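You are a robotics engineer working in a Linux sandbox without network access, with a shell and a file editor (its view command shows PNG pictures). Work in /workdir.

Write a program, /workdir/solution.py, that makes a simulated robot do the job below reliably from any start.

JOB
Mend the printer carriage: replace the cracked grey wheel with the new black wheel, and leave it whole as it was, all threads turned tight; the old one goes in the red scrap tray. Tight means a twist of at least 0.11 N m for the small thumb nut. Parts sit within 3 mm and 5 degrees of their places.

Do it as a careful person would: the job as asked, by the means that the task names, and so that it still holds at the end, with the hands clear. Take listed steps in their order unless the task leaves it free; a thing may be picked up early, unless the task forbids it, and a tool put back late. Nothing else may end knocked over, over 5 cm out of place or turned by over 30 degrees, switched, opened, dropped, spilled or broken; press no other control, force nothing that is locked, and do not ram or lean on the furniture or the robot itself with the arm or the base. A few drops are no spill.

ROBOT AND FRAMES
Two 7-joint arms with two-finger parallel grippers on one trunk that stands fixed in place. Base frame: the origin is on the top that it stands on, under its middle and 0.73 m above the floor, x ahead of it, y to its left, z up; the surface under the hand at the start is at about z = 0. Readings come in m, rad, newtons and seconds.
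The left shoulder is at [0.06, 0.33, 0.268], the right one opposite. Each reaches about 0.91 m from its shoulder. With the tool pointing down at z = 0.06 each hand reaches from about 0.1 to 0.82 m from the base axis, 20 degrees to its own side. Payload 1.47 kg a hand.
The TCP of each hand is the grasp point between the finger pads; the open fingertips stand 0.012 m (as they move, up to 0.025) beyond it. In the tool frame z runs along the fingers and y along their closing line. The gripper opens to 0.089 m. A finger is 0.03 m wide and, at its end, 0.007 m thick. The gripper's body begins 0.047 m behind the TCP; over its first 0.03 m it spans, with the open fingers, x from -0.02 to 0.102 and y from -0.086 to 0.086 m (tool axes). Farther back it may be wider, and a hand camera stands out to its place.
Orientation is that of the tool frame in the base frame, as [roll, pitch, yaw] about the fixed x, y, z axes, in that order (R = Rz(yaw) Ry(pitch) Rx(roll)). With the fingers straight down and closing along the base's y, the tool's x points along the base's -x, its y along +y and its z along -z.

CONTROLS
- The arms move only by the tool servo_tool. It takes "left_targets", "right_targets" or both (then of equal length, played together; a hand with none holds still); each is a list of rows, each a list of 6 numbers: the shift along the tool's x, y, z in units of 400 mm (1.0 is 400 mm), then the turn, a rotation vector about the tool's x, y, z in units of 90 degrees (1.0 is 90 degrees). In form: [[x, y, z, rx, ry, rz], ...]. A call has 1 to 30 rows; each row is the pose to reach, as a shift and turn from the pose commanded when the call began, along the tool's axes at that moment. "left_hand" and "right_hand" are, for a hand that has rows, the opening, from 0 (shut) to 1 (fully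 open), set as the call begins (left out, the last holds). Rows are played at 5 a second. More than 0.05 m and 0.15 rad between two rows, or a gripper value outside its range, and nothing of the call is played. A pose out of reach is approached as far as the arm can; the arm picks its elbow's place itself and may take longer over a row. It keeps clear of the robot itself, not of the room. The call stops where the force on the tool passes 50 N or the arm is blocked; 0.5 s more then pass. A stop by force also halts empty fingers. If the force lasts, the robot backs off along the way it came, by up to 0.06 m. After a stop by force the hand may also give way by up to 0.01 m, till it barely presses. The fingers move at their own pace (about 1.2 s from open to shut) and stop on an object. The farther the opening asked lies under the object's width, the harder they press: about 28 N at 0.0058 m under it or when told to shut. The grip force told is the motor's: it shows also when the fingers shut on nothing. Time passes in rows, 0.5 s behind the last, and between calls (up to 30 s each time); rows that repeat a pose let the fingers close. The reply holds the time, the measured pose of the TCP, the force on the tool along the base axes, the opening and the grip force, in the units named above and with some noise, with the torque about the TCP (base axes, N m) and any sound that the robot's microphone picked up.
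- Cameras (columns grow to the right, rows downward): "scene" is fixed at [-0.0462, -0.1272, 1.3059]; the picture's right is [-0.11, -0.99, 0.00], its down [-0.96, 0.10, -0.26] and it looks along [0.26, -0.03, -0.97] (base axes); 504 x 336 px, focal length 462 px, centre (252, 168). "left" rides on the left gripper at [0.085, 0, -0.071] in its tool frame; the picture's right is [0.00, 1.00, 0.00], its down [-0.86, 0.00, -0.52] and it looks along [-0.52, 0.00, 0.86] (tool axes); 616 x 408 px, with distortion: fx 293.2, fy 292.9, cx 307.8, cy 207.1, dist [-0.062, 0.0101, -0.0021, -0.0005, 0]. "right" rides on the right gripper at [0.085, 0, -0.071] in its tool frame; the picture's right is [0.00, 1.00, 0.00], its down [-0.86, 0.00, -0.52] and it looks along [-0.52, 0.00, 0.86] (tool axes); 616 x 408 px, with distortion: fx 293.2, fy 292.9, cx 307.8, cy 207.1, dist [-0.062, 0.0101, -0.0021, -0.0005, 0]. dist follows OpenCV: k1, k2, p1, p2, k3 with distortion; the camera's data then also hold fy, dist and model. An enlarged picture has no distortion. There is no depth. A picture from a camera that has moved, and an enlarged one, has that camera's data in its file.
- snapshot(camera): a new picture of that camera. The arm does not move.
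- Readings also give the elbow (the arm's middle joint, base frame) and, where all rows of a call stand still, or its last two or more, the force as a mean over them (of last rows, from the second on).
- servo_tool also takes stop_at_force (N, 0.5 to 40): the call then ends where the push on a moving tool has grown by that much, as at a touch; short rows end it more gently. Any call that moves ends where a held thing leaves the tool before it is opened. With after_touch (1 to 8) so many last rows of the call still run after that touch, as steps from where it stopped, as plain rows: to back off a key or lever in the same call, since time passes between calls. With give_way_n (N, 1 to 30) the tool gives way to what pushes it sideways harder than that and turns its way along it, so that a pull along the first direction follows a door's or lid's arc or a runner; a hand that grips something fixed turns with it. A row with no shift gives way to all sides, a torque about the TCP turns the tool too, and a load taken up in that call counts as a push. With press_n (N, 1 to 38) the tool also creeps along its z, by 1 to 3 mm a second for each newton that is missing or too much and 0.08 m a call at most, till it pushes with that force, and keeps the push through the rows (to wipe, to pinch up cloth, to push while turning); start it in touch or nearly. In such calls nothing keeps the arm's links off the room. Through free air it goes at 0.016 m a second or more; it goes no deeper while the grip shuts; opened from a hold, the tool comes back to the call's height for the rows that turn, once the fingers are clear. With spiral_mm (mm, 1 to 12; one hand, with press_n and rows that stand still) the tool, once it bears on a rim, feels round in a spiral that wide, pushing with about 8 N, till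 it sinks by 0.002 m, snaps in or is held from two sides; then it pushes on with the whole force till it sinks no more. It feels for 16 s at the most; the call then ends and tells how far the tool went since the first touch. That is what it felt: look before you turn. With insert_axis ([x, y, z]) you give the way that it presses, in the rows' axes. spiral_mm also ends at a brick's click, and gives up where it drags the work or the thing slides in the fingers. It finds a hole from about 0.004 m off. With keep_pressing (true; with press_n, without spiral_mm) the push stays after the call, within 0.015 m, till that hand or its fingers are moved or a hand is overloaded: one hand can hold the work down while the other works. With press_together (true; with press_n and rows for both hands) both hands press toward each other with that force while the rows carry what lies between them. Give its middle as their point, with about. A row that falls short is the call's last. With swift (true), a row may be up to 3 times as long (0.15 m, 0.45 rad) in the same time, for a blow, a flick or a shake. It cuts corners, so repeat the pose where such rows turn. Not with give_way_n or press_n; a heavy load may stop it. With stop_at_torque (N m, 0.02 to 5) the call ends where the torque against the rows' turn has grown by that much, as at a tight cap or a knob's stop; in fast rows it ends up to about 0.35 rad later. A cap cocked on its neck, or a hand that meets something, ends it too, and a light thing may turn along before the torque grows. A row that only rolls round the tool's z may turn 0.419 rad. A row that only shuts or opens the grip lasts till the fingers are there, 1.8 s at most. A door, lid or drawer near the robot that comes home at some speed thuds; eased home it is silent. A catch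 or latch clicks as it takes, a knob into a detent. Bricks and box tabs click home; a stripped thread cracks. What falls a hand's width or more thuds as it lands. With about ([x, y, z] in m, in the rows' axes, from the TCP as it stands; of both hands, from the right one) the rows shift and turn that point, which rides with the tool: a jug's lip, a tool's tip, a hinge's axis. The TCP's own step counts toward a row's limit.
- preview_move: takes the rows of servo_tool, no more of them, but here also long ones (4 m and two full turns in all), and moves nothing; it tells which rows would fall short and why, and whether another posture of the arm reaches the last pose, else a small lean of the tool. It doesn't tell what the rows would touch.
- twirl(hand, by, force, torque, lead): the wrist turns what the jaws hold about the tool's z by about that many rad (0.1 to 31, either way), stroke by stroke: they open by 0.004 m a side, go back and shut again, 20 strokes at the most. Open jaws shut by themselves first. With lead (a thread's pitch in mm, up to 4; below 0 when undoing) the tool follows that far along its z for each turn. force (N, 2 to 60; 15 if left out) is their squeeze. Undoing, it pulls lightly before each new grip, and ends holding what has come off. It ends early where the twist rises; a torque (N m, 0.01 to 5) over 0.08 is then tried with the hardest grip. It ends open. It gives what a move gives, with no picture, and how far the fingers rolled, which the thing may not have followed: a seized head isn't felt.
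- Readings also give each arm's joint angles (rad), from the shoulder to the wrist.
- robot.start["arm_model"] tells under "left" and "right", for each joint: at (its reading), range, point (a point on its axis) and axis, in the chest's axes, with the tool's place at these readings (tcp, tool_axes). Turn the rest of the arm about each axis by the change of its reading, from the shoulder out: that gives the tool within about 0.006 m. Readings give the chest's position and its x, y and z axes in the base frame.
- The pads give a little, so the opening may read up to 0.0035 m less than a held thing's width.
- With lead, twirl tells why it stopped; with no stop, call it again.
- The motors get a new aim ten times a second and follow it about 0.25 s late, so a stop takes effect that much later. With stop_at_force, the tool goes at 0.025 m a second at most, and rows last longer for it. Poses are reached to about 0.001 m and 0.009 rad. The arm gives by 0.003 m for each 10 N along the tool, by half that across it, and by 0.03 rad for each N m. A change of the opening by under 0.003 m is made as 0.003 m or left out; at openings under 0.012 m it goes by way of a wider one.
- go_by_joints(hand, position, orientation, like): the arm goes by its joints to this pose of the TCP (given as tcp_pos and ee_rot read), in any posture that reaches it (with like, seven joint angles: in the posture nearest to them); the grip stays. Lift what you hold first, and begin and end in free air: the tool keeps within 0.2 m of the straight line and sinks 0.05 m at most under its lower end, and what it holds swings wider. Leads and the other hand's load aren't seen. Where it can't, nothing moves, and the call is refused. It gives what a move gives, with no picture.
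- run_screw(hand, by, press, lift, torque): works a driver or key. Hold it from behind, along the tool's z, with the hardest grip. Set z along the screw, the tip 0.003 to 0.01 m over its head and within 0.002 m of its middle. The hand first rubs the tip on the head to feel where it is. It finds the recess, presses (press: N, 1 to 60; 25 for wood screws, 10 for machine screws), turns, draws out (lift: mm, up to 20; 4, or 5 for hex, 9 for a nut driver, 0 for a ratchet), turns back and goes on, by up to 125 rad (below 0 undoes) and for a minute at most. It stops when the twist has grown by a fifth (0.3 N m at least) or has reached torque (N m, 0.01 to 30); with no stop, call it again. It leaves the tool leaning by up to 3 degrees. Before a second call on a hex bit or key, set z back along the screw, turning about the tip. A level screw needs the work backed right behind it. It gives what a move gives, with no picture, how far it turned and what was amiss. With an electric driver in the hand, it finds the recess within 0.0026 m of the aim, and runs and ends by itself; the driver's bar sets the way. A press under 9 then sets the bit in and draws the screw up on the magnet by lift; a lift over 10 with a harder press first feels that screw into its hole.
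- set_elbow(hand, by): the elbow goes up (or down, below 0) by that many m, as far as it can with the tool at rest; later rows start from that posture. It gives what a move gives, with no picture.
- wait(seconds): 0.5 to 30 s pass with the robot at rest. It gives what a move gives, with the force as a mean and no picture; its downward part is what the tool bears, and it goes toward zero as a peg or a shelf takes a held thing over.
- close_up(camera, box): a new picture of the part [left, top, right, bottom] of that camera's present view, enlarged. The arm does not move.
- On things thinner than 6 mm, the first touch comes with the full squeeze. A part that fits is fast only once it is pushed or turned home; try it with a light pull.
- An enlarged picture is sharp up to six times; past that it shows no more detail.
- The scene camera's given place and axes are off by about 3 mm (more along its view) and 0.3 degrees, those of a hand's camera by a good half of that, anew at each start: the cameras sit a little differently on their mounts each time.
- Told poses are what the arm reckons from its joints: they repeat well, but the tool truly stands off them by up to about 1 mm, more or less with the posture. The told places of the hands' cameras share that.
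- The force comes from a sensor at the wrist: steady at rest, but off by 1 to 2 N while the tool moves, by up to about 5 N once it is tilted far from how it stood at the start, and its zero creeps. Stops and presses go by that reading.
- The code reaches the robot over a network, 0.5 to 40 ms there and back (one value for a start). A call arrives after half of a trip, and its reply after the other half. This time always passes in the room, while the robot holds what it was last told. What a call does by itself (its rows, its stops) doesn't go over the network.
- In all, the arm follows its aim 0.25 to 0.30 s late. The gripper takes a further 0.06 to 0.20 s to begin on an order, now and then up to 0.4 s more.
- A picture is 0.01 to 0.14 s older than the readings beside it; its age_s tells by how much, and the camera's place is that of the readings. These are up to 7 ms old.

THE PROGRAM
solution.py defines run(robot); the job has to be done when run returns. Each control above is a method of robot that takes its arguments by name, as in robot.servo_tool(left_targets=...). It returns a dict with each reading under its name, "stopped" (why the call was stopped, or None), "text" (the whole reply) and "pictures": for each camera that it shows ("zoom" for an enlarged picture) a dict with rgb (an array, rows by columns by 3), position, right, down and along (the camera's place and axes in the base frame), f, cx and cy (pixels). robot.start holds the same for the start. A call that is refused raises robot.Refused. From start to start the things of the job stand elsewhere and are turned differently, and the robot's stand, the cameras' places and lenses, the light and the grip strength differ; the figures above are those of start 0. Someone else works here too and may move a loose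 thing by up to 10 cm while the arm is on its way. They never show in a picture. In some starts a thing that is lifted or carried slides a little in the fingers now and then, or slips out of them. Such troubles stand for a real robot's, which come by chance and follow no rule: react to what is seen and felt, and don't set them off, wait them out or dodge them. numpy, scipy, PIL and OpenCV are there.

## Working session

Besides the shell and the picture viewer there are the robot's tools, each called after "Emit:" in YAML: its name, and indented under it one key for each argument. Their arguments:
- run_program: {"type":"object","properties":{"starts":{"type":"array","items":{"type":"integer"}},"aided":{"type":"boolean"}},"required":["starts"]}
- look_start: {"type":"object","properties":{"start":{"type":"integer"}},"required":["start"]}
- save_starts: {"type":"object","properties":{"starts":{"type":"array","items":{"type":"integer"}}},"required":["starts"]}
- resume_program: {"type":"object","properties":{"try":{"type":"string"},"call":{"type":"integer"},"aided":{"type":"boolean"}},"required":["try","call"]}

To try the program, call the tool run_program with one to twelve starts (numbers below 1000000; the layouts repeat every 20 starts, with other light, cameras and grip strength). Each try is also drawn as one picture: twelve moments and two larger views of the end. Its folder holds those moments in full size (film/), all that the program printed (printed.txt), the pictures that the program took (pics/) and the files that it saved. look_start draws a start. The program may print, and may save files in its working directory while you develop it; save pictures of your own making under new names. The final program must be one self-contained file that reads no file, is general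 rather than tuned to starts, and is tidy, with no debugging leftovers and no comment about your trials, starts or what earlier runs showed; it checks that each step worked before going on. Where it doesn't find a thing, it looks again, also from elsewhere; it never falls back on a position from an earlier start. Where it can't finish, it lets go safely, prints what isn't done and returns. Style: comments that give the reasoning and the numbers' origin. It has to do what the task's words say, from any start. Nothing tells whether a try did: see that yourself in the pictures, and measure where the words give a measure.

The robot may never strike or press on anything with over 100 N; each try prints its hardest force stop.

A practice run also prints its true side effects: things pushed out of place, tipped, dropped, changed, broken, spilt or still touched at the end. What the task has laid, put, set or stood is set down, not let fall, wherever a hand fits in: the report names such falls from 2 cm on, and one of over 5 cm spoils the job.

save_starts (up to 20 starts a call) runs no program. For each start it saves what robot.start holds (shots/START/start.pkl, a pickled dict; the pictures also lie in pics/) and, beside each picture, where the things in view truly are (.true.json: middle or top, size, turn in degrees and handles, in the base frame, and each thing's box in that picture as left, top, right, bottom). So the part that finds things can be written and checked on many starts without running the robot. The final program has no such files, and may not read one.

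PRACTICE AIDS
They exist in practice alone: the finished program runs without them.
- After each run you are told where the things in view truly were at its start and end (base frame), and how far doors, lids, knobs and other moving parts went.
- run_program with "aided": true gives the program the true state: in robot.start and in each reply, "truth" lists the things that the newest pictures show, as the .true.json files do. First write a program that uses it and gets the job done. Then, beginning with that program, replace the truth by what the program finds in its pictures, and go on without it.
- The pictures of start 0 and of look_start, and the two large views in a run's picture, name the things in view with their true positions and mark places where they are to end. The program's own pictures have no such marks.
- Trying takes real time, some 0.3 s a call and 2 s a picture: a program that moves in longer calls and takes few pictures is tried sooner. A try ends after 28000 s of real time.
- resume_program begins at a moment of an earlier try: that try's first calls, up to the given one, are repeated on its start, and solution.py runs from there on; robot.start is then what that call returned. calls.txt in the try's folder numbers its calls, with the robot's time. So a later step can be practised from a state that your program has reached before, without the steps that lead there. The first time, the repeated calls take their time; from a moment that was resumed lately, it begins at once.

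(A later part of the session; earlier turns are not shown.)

```bash
cd /workdir; cat src/j_job.py
```

```text
# ----------------------------------------------------------------------------
# The job. Each step begins from the state that the bench is in, so a step that failed can be run again.
# ----------------------------------------------------------------------------

RUN_GRIP, RUN_OPEN = 0.020, 0.028  # short jaw moves for running a nut; they still squeeze it with 20 N
RUN_SINK = 0.0004
TIGHT = 0.165  # N m: half as much again as the 0.11 asked for


class Job(Bench):
    def __init__(self, robot):
        super().__init__(robot)
        self.worker = None   # the arm that takes the carriage apart
        self.holding = None  # the plan by which the other arm is at the carriage
        self.home = None     # where the carriage stood before it was touched
        self.loose, self.tight = [], []

    def steps(self):
        """(what it is for, how it is done), in the order of the leaflet's assembly, backward and then forward."""
        steps = [("find the carriage, the new wheel and the tray", self.find_all), ("break the nuts loose", self.loosen)]
        steps += [(f"take off the {part.name}", functools.partial(self.take_off, part)) for part in (*self.nuts, self.plate)]
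        steps += [("tell the cracked wheel from the others", self.pick_out_old), ("scrap the cracked wheel", self.scrap)]
        steps += [(f"put on the {part.name}", functools.partial(self.put_on, part)) for part in (self.new, self.plate, *self.nuts)]
        return steps + [("turn the nuts tight", self.tighten), ("put the carriage back in its place", self.go_home),
                        ("see that the cracked wheel is in the tray", self.scrap)]

    def find_all(self):
        for arm in self.arms:
            arm.move(at(arm.position, max(arm.position[2], HIGH_Z)))
        for _ in range(3):
            self.survey()
            if not self.missing():
                return
        raise Stuck(f"the {self.missing()[0].name} is nowhere to be seen")

    # ---- picking up and setting down

    def grasps(self, arm, thing, pose, sides=(1, -1), style=UPRIGHT):
        """The clear tool poses for taking a thing at a pose; its neighbours on the carriage leave room all round."""
        if thing is self.plate:  # the fingers can only move away from its bar
            sides = [side for side in sides if side * style[1] >= 0]
        skip = [thing, self.carriage] if pose[2] > 0.04 else [thing]
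        # The plate's better side comes first: with its bar toward the camera, all three holes are in view.
        return [tool for side in sides[:1 if thing.round else 2] for tool in arm.clear_poses(
            [tool_pose(p, thing.grasp(side, style)) for p in thing.spun(pose)], thing.opening, skip)]

    def grab(self, thing, pose):
        arm = self.arm
        arm.grip(thing.width - SQUEEZE)
        if not -0.004 < arm.width - thing.width < 0.003:
            raise Stuck(f"the fingers didn't shut on the {thing.name}")
        # The jaws have drawn it to their middle.
        origin, axes = grasp_of(pose, arm.position, arm.frame)
        arm.carry(thing, arm.load_pose((origin - [0, (origin + axes @ thing.pinch)[1], 0], axes)))

    def pick_up(self, thing, sides=(1, -1), styles=(UPRIGHT,)):
        def poses():
            return (pose for style in styles for pose in self.grasps(self.arm, thing, thing.pose, sides, style))

        position, frame = self.approach(thing, poses, thing.opening)
        self.come_down(position, frame, thing, 0.035)
        self.grab(thing, thing.pose)
        self.arm.move(position + 0.01 * UP - 0.03 * frame[:, 2])

    def take(self, thing, arm, sides, style):
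        """Picks a thing up in a certain grasp; by way of a better place if it lies awkwardly for that."""
        if not self.grasps(arm, thing, thing.pose, sides, style):
            self.room.allow_for(placed(thing.pose, thing.pinch), thing.width / 2)
            for makeshift, helper in itertools.product(STYLES, (arm, arm.other)):
                if self.grasps(helper, thing, thing.pose, style=makeshift):
                    self.employ(helper)
                    self.pick_up(thing, styles=(makeshift, *STYLES))
                    self.park(arm, sides, style)
                    break
        self.employ(arm)
        self.pick_up(thing, sides, (style,))

    def turn_over(self, part, arm):
        """Turns a part that lies wrong about the jaws' closing line, till it topples the rest of the way by itself.

        At the table the hand can lean from -40 degrees, where its camera gets low, to 65; 0.02 m higher, to 75.
        """
        if part is self.plate:  # 115 degrees stand it on its bar's edge, well past its tipping point
            take, side, leave, beside = (np.radians(-40), -0.008), 1, (np.radians(75), 0.0), (0, 0.018, 0.02)
        else:                   # 75 degrees bring a disc from its top onto its side, and from there onto its foot
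            take, side, leave, beside = (np.radians(-10), -0.009), -1, (np.radians(65), -0.009), (0, 0, 0)
        self.take(part, arm, (-1,), take)
        part.lay("on its side" if part.round else "upright")
        origin, axes = part.grasp(side, leave)
        arm.grasp = origin - axes @ beside, axes  # where it will come to lie
        self.park(arm, *([] if part.lying == "upright" else [(-1,), take]), look=False)
        self.inspect(part, upright_pose(part.pose, 0.0, part.pose[5]))

    def fetch(self, thing, arm, sides=(1, -1)):
        """Gets a thing from the table into an arm's upright hand, the right way up; unless it is back on its stud."""
        for _ in range(6):
            self.find(thing)
            if thing.foot is not None:
                return
            if thing.lying == "upright":
                return self.take(thing, arm, sides, UPRIGHT)
            self.turn_over(thing, arm)
        raise Stuck(f"the {thing.name} won't lie the right way up")

    def set_down(self, xy, level, look=True):
        """Lowers the load, level, till it bears on what is at this height; lets go, and draws back."""
        arm, part = self.arm, self.arm.load
        margin = 0.004 if look and self.see_in_hand() else 0.015
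        position, frame = tool_pose(upright_pose(xy, level + margin, arm.load_pose()[5]), arm.grasp)
        arm.move(position, frame, stop_at_force=6)
        if not arm.feel_down(margin + 0.012):
            raise Stuck(f"there is nothing to bear the {part.name}")
        pose, arm.load = arm.load_pose(), None
        part.pose = upright_pose(pose, np.clip(pose[2], level - 0.0015, level + 0.0015), pose[5])
        arm.grip(part.opening)
        arm.shift(-0.04 * arm.frame[:, 2])

    def park(self, taker=None, sides=(1, -1), style=UPRIGHT, look=True):
        """Sets the load down on bare table near the carriage, where `taker` can pick it up again."""
        arm, part = self.arm, self.arm.load
        middle = (part.corners().min(0) + part.corners().max(0)) / 2 * [1, 1, 0]
        radius = np.linalg.norm((part.corners() - middle)[:, :2], axis=1).max()
        spots = np.array([(x, y, 0.008) for x in np.arange(0.12, 0.6, 0.02) for y in np.arange(-0.44, 0.45, 0.02)])
        # The open fingers reach 0.032 m from their middle, and need to pass by the neighbours.
        spots = spots[(self.room.gap_to(spots) > radius + 0.032) & ~on_robot(spots[:, :2], self.feet, radius + 0.12)]
        # The carriage may yet swing round and creep: its corners then sweep 0.08 m from its middle.
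        near = arm.position if self.carriage.pose is None else placed(self.carriage.pose, at(DECK_MIDDLE, 0))
        away = np.linalg.norm(spots[:, :2] - near[:2], axis=1)
        spots = spots[np.argsort(away + 0.3 * np.abs(spots[:, 0] - 0.3) + (away < 0.08 + radius + 0.032))]

        def goals():
            for spot in spots:
                poses = [upright_pose(spot - rot_z(yaw) @ middle, 0.0, yaw) for yaw in ALL_ROUND]
                for position, frame in arm.clear_poses([tool_pose(p, arm.grasp) for p in poses], part.opening)[:8]:
                    pose = upright_pose(position + frame @ arm.grasp[0], 0.0, yaw_of(frame @ arm.grasp[1]))
                    if self.grasps(taker or arm, part, pose, sides, style):
                        yield position + 0.035 * UP, frame

        if not arm.travel(itertools.islice(goals(), 60)):
            raise Stuck(f"there is no free place for the {part.name}")
        self.set_down(arm.load_pose(), 0.0, look)

    # ---- the carriage as a whole

    def route(self, target):
        """(arm, grasp, poses) for carrying the carriage low over the table to a pose, or None."""
        carriage, start = self.carriage, self.carriage.pose
        change = np.r_[(target - start)[:2], 0, 0, 0, wrap(target[5] - start[5])]
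        across = np.array([-change[1], change[0], 0, 0, 0, 0])
        shell = np.array(list(itertools.product(*(np.linspace(a, b, 5) for a, b in zip(*carriage.blocks[0])))))
        # Close to an arm's column, the wrist has to lean away: over the carriage's front, where nothing stands high.
        grasps = [carriage.grasp(1), carriage.grasp(-1), carriage.grasp(1, (0.35, 0.0))]
        for bend in (0, 1, -1, 2, -2) if np.linalg.norm(across) > 0.06 else (0,):  # straight, else in a bow
            way = [start + k * change + bend * k * (1 - k) * across for k in np.linspace(0, 1, 9)]
            gaps = [self.room.gap_to(placed(pose, shell), [carriage]).min() for pose in way]
            if min(gaps) < min(0.01, gaps[0], max(gaps[-1], 0)) - 0.002:
                continue
            for grasp, arm in itertools.product(grasps, (self.arm, self.arm.other)):
                poses = [tool_pose(pose, grasp) for pose in way]
                if all(arm.clear_poses([pose], FULL_OPEN, [carriage], 0.07) for pose in poses) and arm.clear_poses(
                        self.vantages(carriage, *poses[0]), FULL_OPEN, rise=0.0):
                    if np.ptp([arm.kinematics.inverse(*pose)[6] for pose in poses]) < np.pi:
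                        return arm, grasp, way
        return None

    def shift(self, arm, grasp, way):
        """Carries the carriage along a route, 0.004 m over the table."""
        carriage = self.carriage
        self.employ(arm)
        position, frame = self.approach(carriage, lambda: [tool_pose(carriage.pose, grasp)], FULL_OPEN)
        if not same_place(carriage.pose, way[0], 0.015, 0.15):
            raise Stuck("the carriage was moved")
        self.home = carriage.pose if self.home is None else self.home
        self.come_down(position, frame, carriage, 0.06)
        self.grab(carriage, carriage.pose)
        stops = [arm.aim, (position + 0.004 * UP, frame)]
        stops += [tool_pose(upright_pose(pose, arm.table_z + 0.004, pose[5]), arm.grasp) for pose in way[1:]]
        if arm.follow([pose for a, b in zip(stops, stops[1:]) for pose in line(*a, *b, 0.01)], stop_at_force=8):
            raise Stuck("the carriage met something")
        self.let_go()

    def go_home(self):
        """Back to where it stood, or as near as the things round that place allow."""
        self.find(self.carriage)
        self.look_at_carriage()
        if same_place(self.carriage.pose, self.home, 0.015, 0.2):
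            return
        near = [self.home, *itertools.takewhile(lambda p: same_place(p, self.home, 0.04, 0.4), nearby_poses(self.home, 0.015, 0.17))]
        route = next(filter(None, map(self.route, near)), None)
        if route:
            self.shift(*route)
            self.look_at_carriage()
        if not same_place(self.carriage.pose, self.home, 0.04, 0.45):
            raise Stuck("the carriage isn't back in its place")

    def plans(self, pose):
        """Plans for holding the carriage at a pose. An arm that also gets at the wheel and the tray is the better worker."""
        plans = []
        for arm in self.arms:
            bonus = 0.002 * arm.calibrated + 0.002 * sum(
                arm.kinematics.inverse(at(thing.pose, GRIP_RISE), tool_frame(0)) is not None
                for thing in (self.new, self.tray) if thing.pose is not None)
            plans += [(plan.merit + bonus, plan) for plan in plan_holds(arm, self.carriage, pose)]
        return [plan for _, plan in sorted(plans, key=lambda item: -item[0])]

    def make_room(self):
        """Shifts the carriage to the nearest pose at which both hands get at it, with room to spare."""
        for pose in nearby_poses(self.carriage.pose, 0.05, 0.5):
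            clear = self.room.gap_to(placed(pose, self.carriage.corners()), [self.carriage]).min() > 0.015
            route = self.route(pose) if clear and not on_robot(pose[None, :2], self.feet, 0.15)[0] else None
            if route and any(plan.gap > 0.007 for plan in self.plans(pose)):
                return self.shift(*route)
        raise Stuck("there is no place where both hands get at the carriage")

    def hold(self):
        """One hand pinches the deck: alone, the carriage spins at 0.05 N m, well under what a tight nut takes."""
        self.look_at_carriage()
        plans = self.plans(self.carriage.pose)
        if not plans:
            self.make_room()
            self.look_at_carriage()
            plans = self.plans(self.carriage.pose)
        planned = self.carriage.pose
        for plan in plans:
            worker, holder = plan.worker, plan.worker.other
            self.employ(worker)
            self.calibrate()
            holder.grip(FULL_OPEN)
            if worker.rest() and holder.jump([stops[::-1] + [plan.before] for stops in holder.stops_above(plan.before)]):
                break
        else:
            raise Stuck("no hand has a clear way to hold the carriage")
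        self.holding, self.worker = plan, worker
        self.over_nut(self.nuts[0], 0.0)
        if not same_place(self.carriage.pose, planned, 0.008, 0.08):
            raise Stuck("the carriage was moved")
        self.home = self.carriage.pose if self.home is None else self.home
        position, frame, width = hold_pose(self.carriage.pose, plan.side, plan.slope)
        holder.settle(backed_off(position, frame), frame, stop_at_force=8)
        holder.settle(position, frame, stop_at_force=6)
        holder.grip(width - SQUEEZE)
        if not -0.004 < holder.width - width < 0.003:
            raise Stuck("the fingers didn't shut on the deck")

    def let_go(self):
        """Brings the hands clear: empty jaws open and draw back, and a hand at the deck goes to rest."""
        arm, holder = self.arm, self.holding and self.holding.worker.other
        if holder:
            holder.grip(FULL_OPEN)
        if arm.load is self.carriage:
            arm.feel_down(0.008)
            pose, arm.load = arm.load_pose(), None
            self.carriage.pose = upright_pose(pose, arm.table_z, pose[5])
        if arm.position[2] < CARRY_Z - 0.01:
            if not arm.load and arm.width < FULL_OPEN - 0.002:
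                arm.grip(arm.width + 0.012 if arm.width > 0.04 else max(arm.width, 0.034))
            arm.shift(-0.02 * arm.frame[:, 2])
            arm.move(at(arm.position, max(arm.position[2], CARRY_Z)))
        if holder:
            holder.other.rest()
            holder.move(*holder.kinematics.forward(self.holding.before)[:2], step=0.012)
            self.holding = None
            self.employ(holder.other)

    # ---- nuts

    def over_nut(self, nut, roll):
        """The pose for wrenching a nut, `roll` from the middle of the room that the holding hand leaves."""
        def poses():
            yaw = self.carriage.pose[5] + self.holding.yaws[nut.stud] - roll
            return [(self.on_stud(nut)[:3] + GRIP_RISE * UP, tool_frame(yaw))]

        return self.approach(self.carriage, poses, NUT_OPEN)

    def loosen(self):
        self.hold()
        for nut in (nut for nut in self.nuts if nut not in self.loose):
            position, frame = self.over_nut(nut, WRENCH_ROLL / 2)
            self.come_down(position, frame, self.carriage)
            for _ in range(4):
                self.arm.twirl(-0.5, 60, 0.5)
                self.arm.settle(position, frame, NUT_OPEN)
                # The fingers may have slipped round a nut that stayed tight; a loose one turns with 0.02 N m.
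                self.arm.grip(RUN_GRIP)
                stiff = self.arm.roll(-0.5, step=0.1, stop_at_torque=0.06)
                self.arm.grip(NUT_OPEN)
                if not stiff:
                    self.loose.append(nut)
                    break
                self.arm.settle(position, frame)
            else:
                raise Stuck(f"the {nut.name} doesn't come loose")
        self.let_go()

    def tighten(self):
        self.hold()
        for nut in (nut for nut in self.nuts if nut not in self.tight):
            position, frame = self.over_nut(nut, -WRENCH_ROLL / 2)
            self.come_down(position, frame, self.carriage)
            for _ in range(16):  # over a turn, in case the running ended early
                if "rose to the torque asked for" in self.arm.twirl(0.5, 15, TIGHT):
                    self.tight.append(nut)
                    break
                self.arm.settle(position, frame, NUT_OPEN)
            else:
                raise Stuck(f"the {nut.name} doesn't get tight")
        self.let_go()

    def free_rolls(self, nut, seed=None):
        """The working arm's stances over a nut, and the first and last of those that it can roll through."""
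        stances, other = rolled_stances(self.arm.kinematics, self.on_stud(nut, 0), seed), self.arm.other.stance()
        first, last = free_stroke([min(self.room.gap(s, [self.carriage]), s.gap_to_arm(other)) for s in stances])
        if ROLLS[last] - ROLLS[first] < 1.0:
            raise Stuck(f"there is no room to turn the {nut.name}")
        return stances, first, last

    def mid_stroke(self, nut, foot):
        """Tool poses on a nut, from the middle of its free roll outward."""
        stances, first, last = self.free_rolls(nut)
        order = sorted(range(first, last + 1, 3), key=lambda k: abs(2 * k - first - last))
        return [(self.on_stud(nut, foot)[:3] + GRIP_RISE * UP, stances[k].frame) for k in order]

    def run_nut(self, nut, angle, sink, step=0.4, **options):
        """Runs the nut between the jaws along its thread, in strokes as long as the wrist allows; ends gripping it.

        Each stroke presses down by `sink`, which makes the carriage stand firmer. Tells whether one was stopped.
        """
        arm, sense = self.arm, np.sign(angle)
        _, first, last = self.free_rolls(nut, arm.joints)
        now, (begin, end) = arm.joints[6] * arm.kinematics.roll_sense, ROLLS[[first, last]][::int(sense)]
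        angle, pressed = abs(angle), 0.0
        while angle > 0.05:
            if (end - now) * sense < min(angle, 0.5):
                back = min(abs(end - begin), angle) - (end - now) * sense
                if arm.roll(-sense * back, RUN_OPEN, -pressed):
                    raise Stuck(f"the {arm.name} hand met something")
                now, pressed = now - sense * back, 0.0
            turn = min(angle, (end - now) * sense, 25 * step)
            if arm.roll(sense * turn, RUN_GRIP, sink - pressed, LEAD, step, **options):
                return True
            now, angle, pressed = now + sense * turn, angle - turn, sink
            nut.foot = float(np.clip(nut.foot - sense * turn * LEAD, NUT_SEAT, NUT_FREE))
        return False

    def unscrew(self, nut):
        arm = self.arm
        position, frame = self.approach(self.carriage, lambda: self.mid_stroke(nut, nut.foot), NUT_OPEN)
        self.come_down(position, frame, self.carriage)
        empty, angle = arm.bearing(), (NUT_FREE - nut.foot) / LEAD + 3.0
        for _ in range(4):
            if self.run_nut(nut, -angle, RUN_SINK):
                raise Stuck(f"the {arm.name} hand met something")
            # Pulled up, a nut that is still on its thread tips the 3 N carriage; a free one weighs 0.4 N.
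            arm.rows([[0, 0, -0.002, 0, 0, 0]])
            free = arm.bearing() > empty - 1.1
            if free:
                self.grab(nut, upright_pose(arm.position, arm.position[2] - GRIP_RISE))
                return self.draw_off(empty)
            arm.rows([[0, 0, 0.0016, 0, 0, 0]])
            angle = 2 * np.pi
        raise Stuck(f"the {nut.name} doesn't come off its thread")

    def screw_down(self, nut):
        """Runs a nut down till it is snug. The jaws are round it."""
        # Where the thread takes hold is known to 2 rad or so; from there on, slow rows keep the late stop small.
        self.run_nut(nut, (nut.foot - NUT_SEAT) / LEAD - 3.0, RUN_SINK) if nut.foot > NUT_SEAT + 3.5 * LEAD else None
        self.run_nut(nut, 12.0, 0.0012, 0.1, stop_at_torque=0.04)
        self.arm.grip(NUT_OPEN)

    # ---- parts off and on

    def draw_off(self, empty):
        """Lifts the load off its stud, and makes sure that the carriage stays behind."""
        arm = self.arm
        start, rise = arm.aim[0], STUD_TOP + 0.006 - arm.load_pose()[2]
        for up in (0.004, rise):
            arm.move(start + up * UP, step=0.004)
            if arm.bearing() < empty - 1.6:
                part, foot = arm.load, arm.load_pose()[2] - up
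                arm.move(start, step=0.002)
                arm.load, part.foot = None, foot
                raise Stuck(f"the {part.name} takes the carriage with it")
        arm.move(at(start, CARRY_Z))

    def lift_off(self, part):
        """Takes a part off the carriage, if it is on."""
        self.employ(self.worker)
        self.find(part)
        if part.foot is not None and part in self.nuts:
            self.unscrew(part)
        elif part.foot is not None:
            position, frame = self.approach(self.carriage, lambda: self.grasps(self.arm, part, self.on_stud(part)), part.opening)
            self.come_down(position, frame, self.carriage, 0.045)
            empty = self.arm.bearing()
            self.grab(part, self.on_stud(part))
            self.draw_off(empty)

    def take_off(self, part):
        self.lift_off(part)
        if self.arm.load:
            self.park()

    def pick_out_old(self):
        """The grey tyre is the lightest of the three."""
        self.look_at_carriage()
        view = self.arm.close_up(self.carriage.model, self.carriage.pose, 0.004)
        shades = [tyre_shade(view, upright_pose(spot, spot[2])) for spot in placed(self.carriage.pose, np.c_[STUDS, [WHEEL_SEAT] * 3])]
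        if max(shades) < 1.3 * np.median(shades):
            self.arm.roll(-np.copysign(1.2, self.arm.joints[6] * self.arm.kinematics.roll_sense))
            raise Stuck("no wheel looks greyer than the others")
        self.old.stud = self.new.stud = int(np.argmax(shades))

    def in_tray(self):
        """Looks whether the old wheel lies in the tray."""
        if self.old.pose is None or self.old.pose[2] < TRAY_FLOOR / 2 or not self.hover(self.old.pose, 0.16):
            return False
        self.see(self.old, self.old.pose)
        if self.old.pose is None:
            self.tray.pose, self.tray.last_seen = None, self.old.last_seen  # it may have been moved with the tray
            self.find(self.tray)
            self.find(self.old)
        return self.old.pose is not None and self.old.pose[2] > TRAY_FLOOR / 2

    def scrap(self):
        def poses(arm):
            return self.grasps(arm, self.old, upright_pose(self.tray.pose, TRAY_FLOOR))

        if self.old.foot is not None or self.old in self.missing():
            self.lift_off(self.old)
        if self.in_tray():
            return
        self.find(self.tray)
        arm = next((arm for arm in (self.arm, self.arm.other) if poses(arm)), self.arm)
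        if self.arm.load and arm is not self.arm:
            self.park(arm)
        if not arm.load:
            self.fetch(self.old, arm)
        position, frame = self.approach(self.tray, lambda: poses(arm), self.old.opening)
        if not arm.travel([(position + 0.04 * UP, frame)]):
            raise Stuck("there is no clear way into the tray")
        self.set_down(self.tray.pose, TRAY_FLOOR)
        if not self.in_tray():
            raise Stuck("the grey wheel isn't in the tray")

    def thread_on(self, part, foot):
        """Lowers the load over its stud till it bears at this height. The jaws stay shut."""
        arm = self.arm

        def poses():
            if part in self.nuts:
                return self.mid_stroke(part, foot)
            targets = [tool_pose(pose, arm.grasp) for pose in part.spun(self.on_stud(part, foot))]
            return arm.clear_poses(targets, part.opening, [self.carriage])

        _, frame = self.approach(self.carriage, poses, part.opening)
        yaw = yaw_of(frame @ arm.grasp[1]) if part.round else self.carriage.pose[5]
        self.come_down(*tool_pose(upright_pose(self.on_stud(part, 0), STUD_TOP + 0.012, yaw), arm.grasp), self.carriage, 0.0)
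        if not self.see_in_hand():
            raise Stuck(f"the {part.name} sits askew in the fingers")
        yaw = arm.load_pose()[5] if part.round else yaw
        above = self.on_stud(part, STUD_TOP + 0.002)
        # The chamfers find a stud from 0.001 m off; if it bears on the stud's end instead, try a ring of that size.
        for nudge in [np.zeros(3)] + [0.0012 * rot_z(k * np.pi / 3)[:, 0] for k in (0, 3, 1, 4, 2, 5)]:
            position, frame = tool_pose(upright_pose(above[:3] + nudge, above[2], yaw), arm.grasp)
            arm.settle(position, frame, stop_at_force=6)
            for force in (4.0, 10.0):
                height = arm.load_pose()[2] - self.carriage.pose[2]
                arm.feel_down(height - foot + 0.002, force)
                height = arm.load_pose()[2] - self.carriage.pose[2]
                if height < foot + 0.0018:
                    arm.load, part.foot = None, foot
                    return
                if height > STUD_TOP - 0.002:
                    break
            arm.move(position, frame, step=0.004)
        raise Stuck(f"the {part.name} doesn't go over its stud")

    def put_on(self, part):
        arm, is_nut = self.worker, part in self.nuts
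        if arm.load is part and not self.see_in_hand():
            self.park()
        if part.foot is not None and not is_nut:  # it has stuck on its way down
            self.lift_off(part)
        if part.foot is None and not arm.load:
            self.find(self.carriage)
            sides = [side for side in (1, -1) if self.grasps(arm, part, self.on_stud(part, part.seat), [side])]
            self.fetch(part, arm, sides or (1, -1))
        self.employ(arm)
        if arm.load:
            self.thread_on(part, NUT_FREE if is_nut else part.seat)
            origin, axes = arm.grasp
            # A nut that isn't on the wrist's axis would be dragged round in a circle; grip it anew.
            if not is_nut or np.hypot(*origin[:2]) > 0.0008 or axes[2, 2] > -0.9995:
                arm.grip(part.opening)
                if is_nut:
                    arm.settle(self.on_stud(part)[:3] + GRIP_RISE * UP, tool_frame(yaw_of(arm.frame)), stop_at_force=8)
        elif is_nut:
            self.come_down(*self.approach(self.carriage, lambda: self.mid_stroke(part, part.foot), NUT_OPEN), self.carriage)
        if is_nut:
            self.screw_down(part)
        self.let_go()
        self.look_at_carriage()
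        self.see_on_stud(part)
        if part.foot is None or part.foot > part.seat + (0.0015 if is_nut else 0.0025):
            part.last_seen = self.on_stud(part, 0)[:2]
            raise Stuck(f"the {part.name} isn't down on its seat")
        part.foot = part.seat

    # ---- the whole

    def attempt(self, step, tries=6):
        """Runs a step; after a mishap, clears the hands and runs it again."""
        for tried in range(tries):
            try:
                if tried:
                    self.let_go()
                if tried in (2, 4) and not any(arm.load for arm in self.arms):
                    self.survey()  # a shadow may have passed for an obstacle
                return step()
            except Stuck as trouble:
                print(f"Mishap: {trouble}.")
                if tried == tries - 1:
                    raise

    def clear_away(self):
        """Sets down what is held and brings both arms to rest, as far as that can be done."""
        def put_down():
            for arm in (arm for arm in self.arms if arm.load):
                self.employ(arm)
                self.park()

        for action in (self.let_go, put_down, self.let_go, self.arm.rest, self.arm.other.rest):
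            try:
                action()
            except Stuck as trouble:
                print(f"While clearing away: {trouble}.")


def run(robot):
    job = Job(robot)
    steps = job.steps()
    for done, (_, step) in enumerate(steps):
        try:
            job.attempt(step)
        except Stuck:
            print("Not done: " + "; ".join(purpose for purpose, _ in steps[done:]) + ".")
            break
    else:
        print("The new wheel is on, the nuts are tight, and the old wheel is in the tray.")
    job.clear_away()
```

```bash
cd /workdir; cat src/i_bench.py; cat dev/x2.py; cat dev/build.sh; cat dev/ck.sh
```

```text
# ----------------------------------------------------------------------------
# The bench: what is where, and how a hand gets to it
# ----------------------------------------------------------------------------

SEEN = 0.5  # share of an outline that has to lie on edges; shadows and glare take some of it


def disc_shapes(radius, height, outlines, barrels):
    """The boxes and the outline of a nut or a wheel, for the ways that it can lie."""
    return {"upright": ([((-radius, -radius, 0), (radius, radius, height))], Model(outlines)),
            "on its side": ([((-radius, -height / 2, 0), (radius, height / 2, 2 * radius))], SideModel(barrels))}


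def wheel_shapes():
    return disc_shapes(WHEEL_RADIUS, WHEEL_HEIGHT, wheel_outlines(), [(WHEEL_RADIUS, -0.003, 0.003)])


def nut_shapes():
    half, shoulder = NUT_HEIGHT / 2, NUT_HEIGHT - BOSS_HEIGHT
    shapes = disc_shapes(NUT_RADIUS, NUT_HEIGHT, nut_outlines(),
                         [(NUT_RADIUS, -half, shoulder - half), (BOSS_RADIUS, shoulder - half, half)])
    underside = [circle((0, 0), z, radius) for z, radius in ((shoulder, 0.0107), (NUT_HEIGHT, 0.0071), (NUT_HEIGHT, 0.00365))]
    return {**shapes, "upside down": (shapes["upright"][0], Model(underside))}


def plate_shapes():
    blocks = [((-0.0085, -0.0085, 0), (0.0085, 0.0345, PLATE_HEIGHT)), ((-0.037, 0.0345, 0), (0.037, 0.0515, PLATE_HEIGHT))]
    bosses = [circle(xy, PLATE_HEIGHT, radius) for xy in STUDS for radius in (0.0037, 0.0057)]
    return {"upright": (blocks, Model(plate_outlines())),
            "upside down": (blocks, Model([polygon(PLATE_OUTLINE, PLATE_HEIGHT - BOSS_HEIGHT), *bosses]))}


def tray_blocks():
    (x, y), z, wall = TRAY_HALF, TRAY_HEIGHT, 0.003
    return [((-x, -y, 0), (x, y, 0)), ((-x, -y, 0), (wall - x, y, z)), ((x - wall, -y, 0), (x, y, z)),
            ((-x, -y, 0), (x, wall - y, z)), ((-x, y - wall, 0), (x, y, z))]


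class Bench:
    def __init__(self, robot):
        readings = dict(robot.start)
        left, right = self.arms = [Arm(robot, name, readings) for name in ("left", "right")]
        left.other, right.other, self.arm = right, left, right  # self.arm is the one at work
        self.feet = np.array([arm.kinematics.foot for arm in self.arms])
        # The carriage is pinched by its deck, between the nozzle and the two wheels that stand flush with its edges.
        self.carriage = Thing("carriage", "carriage", {"upright": ([((-0.040, -0.040, 0), (0.040, 0.055, 0.096))], None)},
                              2 * DECK_HALF[0], (0, 0.006, DECK_Z - 0.004))
        self.tray = Thing("scrap tray", "tray", {"upright": (tray_blocks(), None)})
        # The plate is pinched by the T's stem, with the fingers just short of its bar.
        self.plate = Thing("back plate", "plate", plate_shapes(), PLATE_WIDTH, (0, 0.016, TIP_ABOVE), PLATE_SEAT)
        self.nuts = [Thing(f"thumb nut {stud + 1}", "nut", nut_shapes(), 2 * NUT_RADIUS, seat=NUT_SEAT, stud=stud)
                     for stud in range(3)]
        self.old, self.new = (Thing(kind, kind, wheel_shapes(), 2 * WHEEL_RADIUS, seat=WHEEL_SEAT)
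                              for kind in ("grey wheel", "black wheel"))
        for part in (self.old, self.plate, *self.nuts):
            part.foot = part.seat
        self.things = [self.carriage, self.tray, self.new, self.old, self.plate, *self.nuts]
        self.boards, self.bare, self.surveys = [], np.zeros(MAP_SHAPE[:2], bool), 0
        self.set_room(np.zeros(MAP_SHAPE[:2]))

    def set_room(self, heights):
        self.room = self.arms[0].room = self.arms[1].room = Room(heights, self.things)

    def employ(self, arm):
        """Makes an arm the one at work, with the other one out of its way."""
        if not arm.other.rest() and not (arm.rest() and arm.other.rest()):
            raise Stuck(f"the {arm.other.name} arm can't get out of the way")
        self.arm = arm

    def missing(self):
        return [thing for thing in self.things
                if thing.pose is None and thing.foot is None and not any(arm.load is thing for arm in self.arms)]

    def on_stud(self, part, foot=None):
        """A part's pose on the carriage."""
        pose = self.carriage.pose
        return np.r_[placed(pose, at(STUDS[part.stud], part.foot if foot is None else foot)), pose[3:]]

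    # ---- seeing

    def carriage_models(self):
        """Its outline with the parts that are on it; then also with the missing ones, which may have fallen back on."""
        for fallen in [[]] + [[part] for part in self.missing() if part.seat and part.last_seen is not None]:
            feet = {part: part.seat if part in fallen else part.foot for part in self.things}
            wheels = [stud != self.old.stud or bool(feet[self.old] or feet[self.new]) for stud in range(3)]
            yield carriage_model(wheels, bool(feet[self.plate]), [feet[nut] for nut in self.nuts])

    def see(self, thing, guess):
        """Looks for a thing up to 0.012 m from a pose, and sets or clears its pose. Returns the picture."""
        arm, thing.pose, thing.last_seen = self.arm, None, guess[:2]
        if thing is self.tray:  # it has no sharp edges, and there is room to spare in it
            view = arm.snapshot()
            thing.pose = next((pose for score, pose in likely_places("tray", [view], self.boards)
                               if score > 0.35 and same_place(pose, guess, 0.04, np.inf)), None)
            return view
        models = [thing.model]
        if thing is self.carriage:
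            models, guess = list(self.carriage_models()), upright_pose(guess, arm.table_z, guess[5])
        view, turn = arm.close_up(models[0], guess, 0.016), 0.0 if thing.round else 0.3
        fits = [(*fit(view, model, guess, (0.01, 0.01, 0, 0, 0, turn), 0.012, turn), model) for model in models]
        pose, support, thing.model = max(fits, key=lambda item: item[1])
        if support > SEEN:
            thing.pose = pose
        return view

    def see_on_stud(self, part):
        """Looks whether a part is on its stud, and how high. The carriage has to be in view."""
        arm, foot = self.arm, part.seat
        part.lay("upright")
        # Under the TCP the camera sees it at 30 degrees, so a part that sits high seems to lie off its stud.
        arm.travel([(at(self.on_stud(part, 0), arm.position[2]), arm.aim[1])])
        view = arm.close_up(part.model, self.on_stud(part, foot), 0.012)
        for reach in (0.004, 0.001):
            pose, support = fit(view, part.model, self.on_stud(part, foot), (0.002, 0.002, 0, 0, 0, 0), reach)
            sight, off = placed(pose, part.model.middle) - view.origin, (self.on_stud(part, foot) - pose)[:2]
            share = off @ sight[:2] / (sight[:2] @ sight[:2])
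            foot += share * sight[2]
        there = support > SEEN and np.linalg.norm(off - share * sight[:2]) < 0.0015 and foot > part.seat - 0.003
        part.foot = foot if there else None

    def see_in_hand(self):
        """Finds how the load sits in the fingers now: it can only have slid along the pads and turned between them."""
        arm, part = self.arm, self.arm.load
        guess, (origin, axes) = arm.load_pose(), arm.grasp
        view, pinch = arm.close_up(part.model, guess, 0.008, past_load=False), origin + axes @ part.pinch
        free, fits = (0.003, 0.003, 0.001, 0.05, 0.05, 0.0 if part.round else 0.02), []
        for drop, lean in itertools.product((0.0, 0.003, 0.006, -0.003), (0.0, 0.07, -0.07, 0.15, -0.15, 0.3, -0.3)):
            turn = rot([0, lean, 0])
            trial = arm.load_pose((pinch + turn @ (origin - pinch) + [0, 0, drop], turn @ axes))
            pose, support = fit(view, part.model, trial, free, 0.004)
            fits.append((support - 15 * np.linalg.norm((pose - guess)[:3]), support, pose))  # in doubt, it has stayed put
            if support > 0.8:
                break
        _, support, pose = max(fits, key=lambda item: item[0])
        if support > SEEN:
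            arm.carry(part, pose)
        return support > SEEN

    # ---- finding

    def hover(self, xy, z, yaws=ALL_ROUND):
        """Brings a camera over a place: that of the arm at work if it gets there."""
        for arm in (self.arm, self.arm.other):
            self.employ(arm)
            if arm.hover(xy, z, yaws):
                return True
        return False

    def inspect(self, thing, pose):
        """Looks from above whether a thing is at a place, and which way up."""
        thing.pose, thing.last_seen = None, pose[:2]
        if not self.hover(pose, 0.2):
            return
        if len(thing.shapes) == 1:
            self.see(thing, pose)
            return
        view, fits = self.arm.close_up(thing.shapes["upright"][1], pose, 0.016), []
        for lying in sorted(thing.shapes, reverse=True):  # the side comes last: it takes long, and is seldom needed
            thing.lay(lying)
            turn, yaws = 0.0 if thing.round else 0.3, [pose[5]]
            if lying == "on its side":
                yaws = ALL_ROUND[::2] if max(fits)[0] < 0.8 else []
            for yaw in yaws:
                found, support = fit(view, thing.model, np.r_[pose[:5], yaw], (0.01, 0.01, 0, 0, 0, turn), 0.012, turn)
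                fits.append((support - 0.1 * (lying == "on its side"), lying, tuple(found)))  # of many tries, one fits by chance
        support, lying, found = max(fits)
        thing.lay(lying)
        thing.pose = np.array(found) if support > SEEN else None

    def try_places(self, thing, views):
        """Takes a close look at the likeliest places of a thing in some pictures, till it is found."""
        kind = "open carriage" if thing is self.carriage and self.plate.foot is None else thing.kind
        others = [other for other in self.things if other.pose is not None and other is not self.tray]
        places = [pose for _, pose in likely_places(kind, views, self.boards)
                  if not on_robot(pose[None, :2], self.feet, 0.07)[0]
                  and all(other.gap_to(at(pose, 0.005)[None])[0] > 0 for other in others)]
        for pose in places[:6]:
            if self.tray.pose is not None and self.tray.gap_to(pose[None, :3])[0] < 0.001:
                pose[2] = TRAY_FLOOR
            self.inspect(thing, pose)
            if thing.pose is not None:
                return
        thing.last_seen = places[0][:2] if places else None

    def survey(self):
        """Each hand takes a row of pictures over its half of the bench; each survey takes another row."""
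        x, sweeps = (0.33, 0.40, 0.27)[self.surveys % 3], []
        self.surveys += 1
        for arm in self.arms:
            self.employ(arm)
            if not arm.rest():
                raise Stuck(f"the {arm.name} arm can't get to its side of the bench")
            sweeps.append([])
            for y in np.linspace(0.49, 0.04, 8):
                arm.move(at((x, y * arm.side), HIGH_Z), tool_frame(arm.side * np.pi / 2), step=0.04)
                sweeps[-1].append(arm.snapshot())
        views, points = sweeps[0] + sweeps[1], raised_points(sweeps, self.feet)
        self.boards = leaning_boards(points)
        self.bare |= bare_table(views, self.boards, self.feet, self.things)
        self.set_room(height_map(self.bare, points, self.boards))
        nearer = []
        for thing in self.missing():
            self.try_places(thing, views)
            nearer.append(self.arm.snapshot())  # from nearer, a soft shadow no longer looks like an edge
        self.bare |= bare_table(nearer or views, self.boards, self.feet, self.things)
        self.set_room(height_map(self.bare, points, self.boards))

    def find(self, thing):
        """Finds a thing that has been moved or dropped: on its stud, round where it last was, then anywhere."""
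        arm = self.arm
        if thing in self.missing() and thing.seat and thing.last_seen is not None:
            self.look_at_carriage()
            if np.linalg.norm(self.on_stud(thing, 0)[:2] - thing.last_seen) < 0.03:
                self.see_on_stud(thing)
        if thing in self.missing() and thing.last_seen is not None:
            near, views = thing.last_seen, []
            for quarter in range(3):  # from three sides, since the fingers and the carriage hide some of the table
                yaws = yaw_of(self.arm.frame) + (np.radians([100, -100, 60, -60]) if quarter else ALL_ROUND)
                if self.hover(near, 0.3, yaws):
                    views.append(self.arm.snapshot())
            if views:
                self.try_places(thing, views)
        for _ in range(2):
            if thing in self.missing():
                self.survey()
        self.employ(arm)
        if thing in self.missing():
            raise Stuck(f"the {thing.name} is nowhere to be seen")

    # ---- getting there

    def vantages(self, thing, position, frame):
        """Tool poses for the last look at a thing, before the tool goes to this pose."""
        if thing in (self.carriage, self.tray):  # big things have to lie clear of the fingers in the picture
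            middle = placed(thing.pose, at(DECK_MIDDLE * (thing is self.carriage), 0))
            return [(middle - frame @ [beside, 0, back], frame) for back in (0.17, 0.21) for beside in (0.03, 0.0)]
        # A hand that leans toward its camera sees at too flat an angle, so it looks before it leans.
        upright = [(at(position, z), tool_frame(yaw_of(frame))) for z in (0.1, 0.16, 0.22) if frame[2, 0] < -0.2]
        return upright + [(position - 0.06 * frame[:, 2], frame)]

    def approach(self, thing, poses, width):
        """Looks at a thing from near the first of poses() that has a clear way; returns that tool pose, corrected.

        If the thing isn't where it was, it is found again, and the poses are worked out anew.
        """
        for _ in range(4):
            self.find(thing) if thing.pose is None else None
            arm, planned = self.arm, thing.pose
            for position, frame in poses():
                if arm.travel(self.vantages(thing, position, frame), width):
                    break
            else:
                raise Stuck(f"the {arm.name} hand can't get at the {thing.name}")
            self.see(thing, planned)
            if thing is self.tray and thing.pose is not None:
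                thing.pose[5] = planned[5] + wrap(2 * (thing.pose[5] - planned[5])) / 2  # its two ends are alike
            if thing.pose is not None and same_place(thing.pose, planned, 0.006, 0.12):
                return tool_pose(thing.pose, grasp_of(planned, position, frame))
        raise Stuck(f"the {thing.name} doesn't stay where it is seen")

    def look_at_carriage(self):
        def poses():
            middle = placed(self.carriage.pose, at(DECK_MIDDLE, 0.17))
            return self.arm.clear_poses([(middle, tool_frame(yaw)) for yaw in ALL_ROUND], self.arm.width, rise=0.0)

        self.approach(self.carriage, poses, self.arm.width)

    def come_down(self, position, frame, thing, back=0.04):
        """To a pose at a thing: by a checked way to `back` behind it, and then along the fingers, gently."""
        arm, behind = self.arm, position - back * frame[:, 2]
        if not arm.travel([(behind, frame)], skip=[thing]):
            raise Stuck(f"the {arm.name} hand has no clear way down to the {thing.name}")
        arm.move(position - min(back, 0.004) * frame[:, 2], frame, stop_at_force=8)
        arm.settle(position, frame, stop_at_force=8)

    def calibrate(self):
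        """Finds how the working arm's camera sits on its mount, from looks at the carriage at four rolls."""
        arm, carriage = self.arm, self.carriage
        if arm.calibrated:
            return
        self.look_at_carriage()
        middle, first = placed(carriage.pose, at(DECK_MIDDLE, 0)), carriage.pose
        stances = rolled_stances(arm.kinematics, middle, arm.joints)
        views, poses = [], []
        # Two of the looks are from higher up and steeper, which tells a shift of the camera from a turn.
        for index, z, beside in ((3, 0.21, 0.07), (3, 0.15, 0), (13, 0.15, 0), (25, 0.15, 0), (35, 0.15, 0), (35, 0.21, 0.07)):
            frames = [stances[k].frame for k in (index, index + 3 * np.sign(19 - index))] if stances else []
            if arm.travel([(at(middle, z + up) - beside * f[:, 0], f) for up in (0, 0.05) for f in frames], FULL_OPEN):
                views.append(self.see(carriage, carriage.pose))
                if carriage.pose is None or not same_place(carriage.pose, first, 0.01, 0.04):
                    raise Stuck("the carriage was moved")
                poses.append(carriage.pose)
        if len(views) < 3:
            raise Stuck(f"the {arm.name} hand has no room to look at the carriage from all sides")
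        arm.mount_error, pose = calibrate(views, carriage.model, poses)
        arm.table_z, arm.calibrated = pose[2], True
        self.see(carriage, pose)

def experiment(j):
    global RUN_SINK
    def tell(tag,key):
        print(tag,_S['n'],[(t['centre'],t['yaw'],t['tilt']) for t in j.arm.readings.get('truth',[]) if key in t['name']][:3])
    cu=Arm.close_up
    def close_up(self,m,pose,*a,**k):
        v=cu(self,m,pose,*a,**k)
        if _S.get('keep'): _pk.dump((dict(v.__dict__),{},pose,'',_S['keep']),open(f"v{_S['n']}.pkl",'wb'))
        return v
    Arm.close_up=close_up
    def looks(part,pose):
        y=yaw_of(j.arm.frame)
        for k in (1.3,-1.3):
            if j.hover(pose,0.2,y+k+np.array([0,.2,-.2])): j.arm.close_up(part.model,pose,0.016)
    def guard(f):
        try: f()
        except Stuck as e: print('stuck',e); j.clear_away()
    A=j.arm
    def redo(f):
        for k in range(3):
            try: return f()
            except Stuck as e: print('mishap',e); j.let_go()
    def nut():
        n=j.nuts[0]; keep=dict(n.shapes)
        n.shapes['upside down']=keep['upright']; n.shapes['upright']=keep['upside down']; n.lay('upside down')
        n.shapes['on its side']=(keep['on its side'][0],SideModel([(r,-b,-a) for r,a,b in keep['on its side'][1].barrels]))
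        redo(lambda:j.fetch(n,A) if 0 else flip(n)); n.shapes.update(keep); j.inspect(n,n.pose); print(n.lying,n.pose); tell('nut','nut')
        n.pose=None; redo(lambda:j.fetch(n,A)); tell('nut held','nut'); j.park(); print('parked',n.pose)
    def flip(n):
        for k in range(4):
            j.find(n); print(' lying',n.lying)
            if n.lying=='upright': return
            j.turn_over(n,A)
    def plate():
        p=j.plate
        for tag in ('plate top','plate up'):
            def go(): j.find(p); p.lay('upside down'); j.turn_over(p,A)
            redo(go); _S['keep']=tag; tell('plate','back plate'); print(p.lying,p.pose); j.find(p); looks(p,p.pose); _S['keep']=None
        p.lay('upright')
    def wheel():
        w=j.new
        def go():
            j.find(w); j.take(w,A,(-1,),(np.radians(-25),-0.006)); w.lay('on its side'); A.grasp=w.grasp(-1,(np.radians(65),-0.009)); j.park(look=False)
        redo(go); _S['keep']='wheel'; g=w.pose; j.inspect(w,g); tell('wheel','black wheel'); print(w.lying,w.pose); looks(w,g); _S['keep']=None
        w.pose=None; redo(lambda:j.fetch(w,A)); j.park()
    for f in (nut,plate,wheel): guard(f); _S['keep']=None
    try:
        j.attempt(lambda:j.put_on(j.plate)); print('carriage',j.carriage.pose[[0,1,5]])
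        for n,s in zip(j.nuts,(0.002,0.002,0.003)):
            RUN_SINK=s; j.attempt(lambda:j.put_on(n)); print('sink',s,'carriage',j.carriage.pose[[0,1,5]])
    except Stuck as e: print('stuck',e)
#!/bin/bash
# build.sh [final | TRIES 'STEPS lambda' extra.py]
cd /workdir; cat src/*.py > solution.py
if [ "$1" != final ]; then
 printf '\nTRIES=%s\nSTEPS=%s\n' "${1:-6}" "${2:-lambda s:s}" >> solution.py; cat dev/dbg.py >> solution.py
 [ -n "$3" ] && cat "$3" >> solution.py
fi
python -c "import ast;ast.parse(open('/workdir/solution.py').read())" && wc -l solution.py
#!/bin/bash
# ck.sh runs/xxx/ckN.pkl : appends the checkpoint to solution.py
python -c "import base64,zlib,sys;print('CK=%r'%base64.b64encode(zlib.compress(open('$1','rb').read())).decode())" >> /workdir/solution.py
```

```bash
cd /workdir; cat src/a_head.py src/d_parts.py; cat dev/lg.py
```

```text
import functools
import itertools
from types import SimpleNamespace

import cv2
import numpy as np
from scipy import ndimage
from scipy.optimize import least_squares
from scipy.sparse.csgraph import connected_components
from scipy.spatial import cKDTree
from scipy.spatial.distance import cdist
from scipy.spatial.transform import Rotation


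# ----------------------------------------------------------------------------
# The parts. Sizes are in m, measured in close-ups. The carriage's frame has its origin under the
# stud at the foot of the T-shaped back plate, x along the T's bar and y toward that bar.
# A pose is (x, y, z, lean about x, lean about y, yaw).
# ----------------------------------------------------------------------------

STUDS = np.array([[0.0, 0.0], [-0.028, 0.043], [0.028, 0.043]])
STUD_RADIUS, STUD_TOP = 0.0025, 0.088
DECK_MIDDLE, DECK_HALF, DECK_Z = np.array([0.0, 0.0217]), np.array([0.040, 0.0317]), 0.044
WHEEL_RADIUS, WHEEL_HEIGHT, WHEEL_SEAT = 0.012, 0.010, 0.054
PLATE_WIDTH, PLATE_HEIGHT, PLATE_SEAT = 0.017, 0.012, 0.064
PLATE_OUTLINE = np.array([[-0.0085, -0.0085], [0.0085, -0.0085], [0.0085, 0.0345], [0.037, 0.0345],
                          [0.037, 0.0515], [-0.037, 0.0515], [-0.037, 0.0345], [-0.0085, 0.0345]])
NUT_RADIUS, NUT_HEIGHT, NUT_SEAT = 0.011, 0.014, 0.0767
BOSS_RADIUS, BOSS_HEIGHT = 0.0075, 0.004  # a nut stands on a boss, and the plate on three as high
PITCH, THREAD = 0.0008, 12 * np.pi  # M5; the nut comes free after six turns
LEAD = PITCH / (2 * np.pi)
NUT_FREE = NUT_SEAT + LEAD * THREAD
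TRAY_HALF, TRAY_HEIGHT, TRAY_FLOOR = np.array([0.040, 0.050]), 0.024, 0.004
TIP_ABOVE = 0.003  # fingertips end this far over a part's underside, clear of what it rests on
ALL_ROUND = np.radians(np.arange(0, 360, 15))

# Styles of grasp: the hand's tilt, and where the part sits along the 0.03 m wide pads. A part that lies close
# to something is taken with the pads' edge, or by a leaning hand with their lower corners.
UPRIGHT = (0.0, 0.0)
STYLES = [(0.0, 0.01), (0.0, -0.01), UPRIGHT] + [(t, -0.013 * np.sign(t)) for t in np.radians([15, -15, 25, -25, 35, -35])]


def turned(pose):
    return rot([pose[3], pose[4], 0.0]) @ rot_z(pose[5])


def upright_pose(xy, z=0.0, yaw=0.0):
    return np.array([xy[0], xy[1], z, 0.0, 0.0, yaw])


def placed(pose, local):
    """Points of a thing's own frame in the base's."""
    return pose[:3] + np.asarray(local) @ turned(pose).T


def tool_pose(pose, grasp):
    """Where the tool is when a part that it holds in this grasp (origin and axes in the tool frame) has this pose."""
    origin, axes = grasp
    frame = turned(pose) @ axes.T
    return pose[:3] - frame @ origin, frame


def grasp_of(pose, position, frame):
    return (pose[:3] - position) @ frame, frame.T @ turned(pose)


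def same_place(a, b, distance, angle):
    return np.linalg.norm(a[:2] - b[:2]) < distance and abs(wrap(a[5] - b[5])) < angle


class Thing:
    """One of the job's things: the boxes that it fills, its outline, and where and how wide it is pinched."""

    def __init__(self, name, kind, shapes, width=0.0, pinch=(0, 0, TIP_ABOVE), seat=0.0, stud=0):
        self.name, self.kind, self.shapes = name, kind, shapes
        self.width, self.pinch, self.opening = width, np.array(pinch, float), min(width + 0.012, FULL_OPEN)
        self.seat, self.stud = seat, stud   # its place on the carriage
        self.foot = None                    # its height on the carriage, while it is on
        self.pose = self.last_seen = None   # its pose while it stands by itself and is known; else where to look
        self.lay("upright")

    def lay(self, lying):
        """Takes on the boxes and the outline that it has when it lies that way. On its side, its top faces -y."""
        blocks, self.model = self.shapes[lying]
        self.lying, self.blocks = lying, np.array(blocks, float)
        self.round = (self.kind == "nut" or "wheel" in self.kind) and lying != "on its side"

    def corners(self):
        return np.array([corner for low, high in self.blocks for corner in itertools.product(*zip(low, high))])

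    def gap_to(self, points):
        local = (points - self.pose[:3]) @ turned(self.pose)
        return np.min([box_gap(local, low, high) for low, high in self.blocks], axis=0)

    def grasp(self, side=1, style=UPRIGHT):
        """Jaws along its x, camera toward its +y or -y, and the fingers' lowest corners at the height of its pinch."""
        tilt, along_pads = style
        frame = tool_frame(side * np.pi / 2, tilt)
        tips = self.pinch + (0.015 * abs(np.sin(tilt)) + along_pads * np.sin(tilt)) * UP
        if self.lying == "upside down":  # its wide part is lower then, by the boss
            tips -= TIP_ABOVE / 2 * UP
        return np.array([along_pads, 0, tip_length(self.width)]) - tips @ frame, frame.T

    def spun(self, pose):
        """The poses that look the same."""
        return [np.r_[pose[:5], yaw] for yaw in ALL_ROUND] if self.round else [pose]
"""lg.py run start [from to] [-v]: compact log view"""
import sys,glob,re
a=[x for x in sys.argv[1:] if not x.startswith('-')]; fl=''.join(x for x in sys.argv[1:] if x.startswith('-'))
f=glob.glob(f'/workdir/runs/{int(a[0]):03d}_start{a[1]}/log.txt')[0]
lo,hi=(int(a[2]),int(a[3])) if len(a)>2 else (0,10**9)
for l in open(f):
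    m=re.match(r'(\d+) (\d+) (\d+)\|( *)(.*)',l)
    if not m: print(l.rstrip()); continue
    n,t,r,ind,x=m.groups()
    if not lo<=int(n)<=hi or x.startswith('~'): continue
    if 'v' not in fl and not (len(ind)<=1 and x.startswith('>') or x.startswith(('!!','shade','plans','calib'))): continue
    if 'j' not in fl: x=x.split('|J')[0]
    if 't' not in fl and x.startswith('@'): continue
    if 'v' in fl and x.startswith(('> see ','= (','> come_down','> approach','> find ')) and 'a' not in fl: continue
    print(n if 'v' in fl else f'{n} {t} {r}',x[:230])
```

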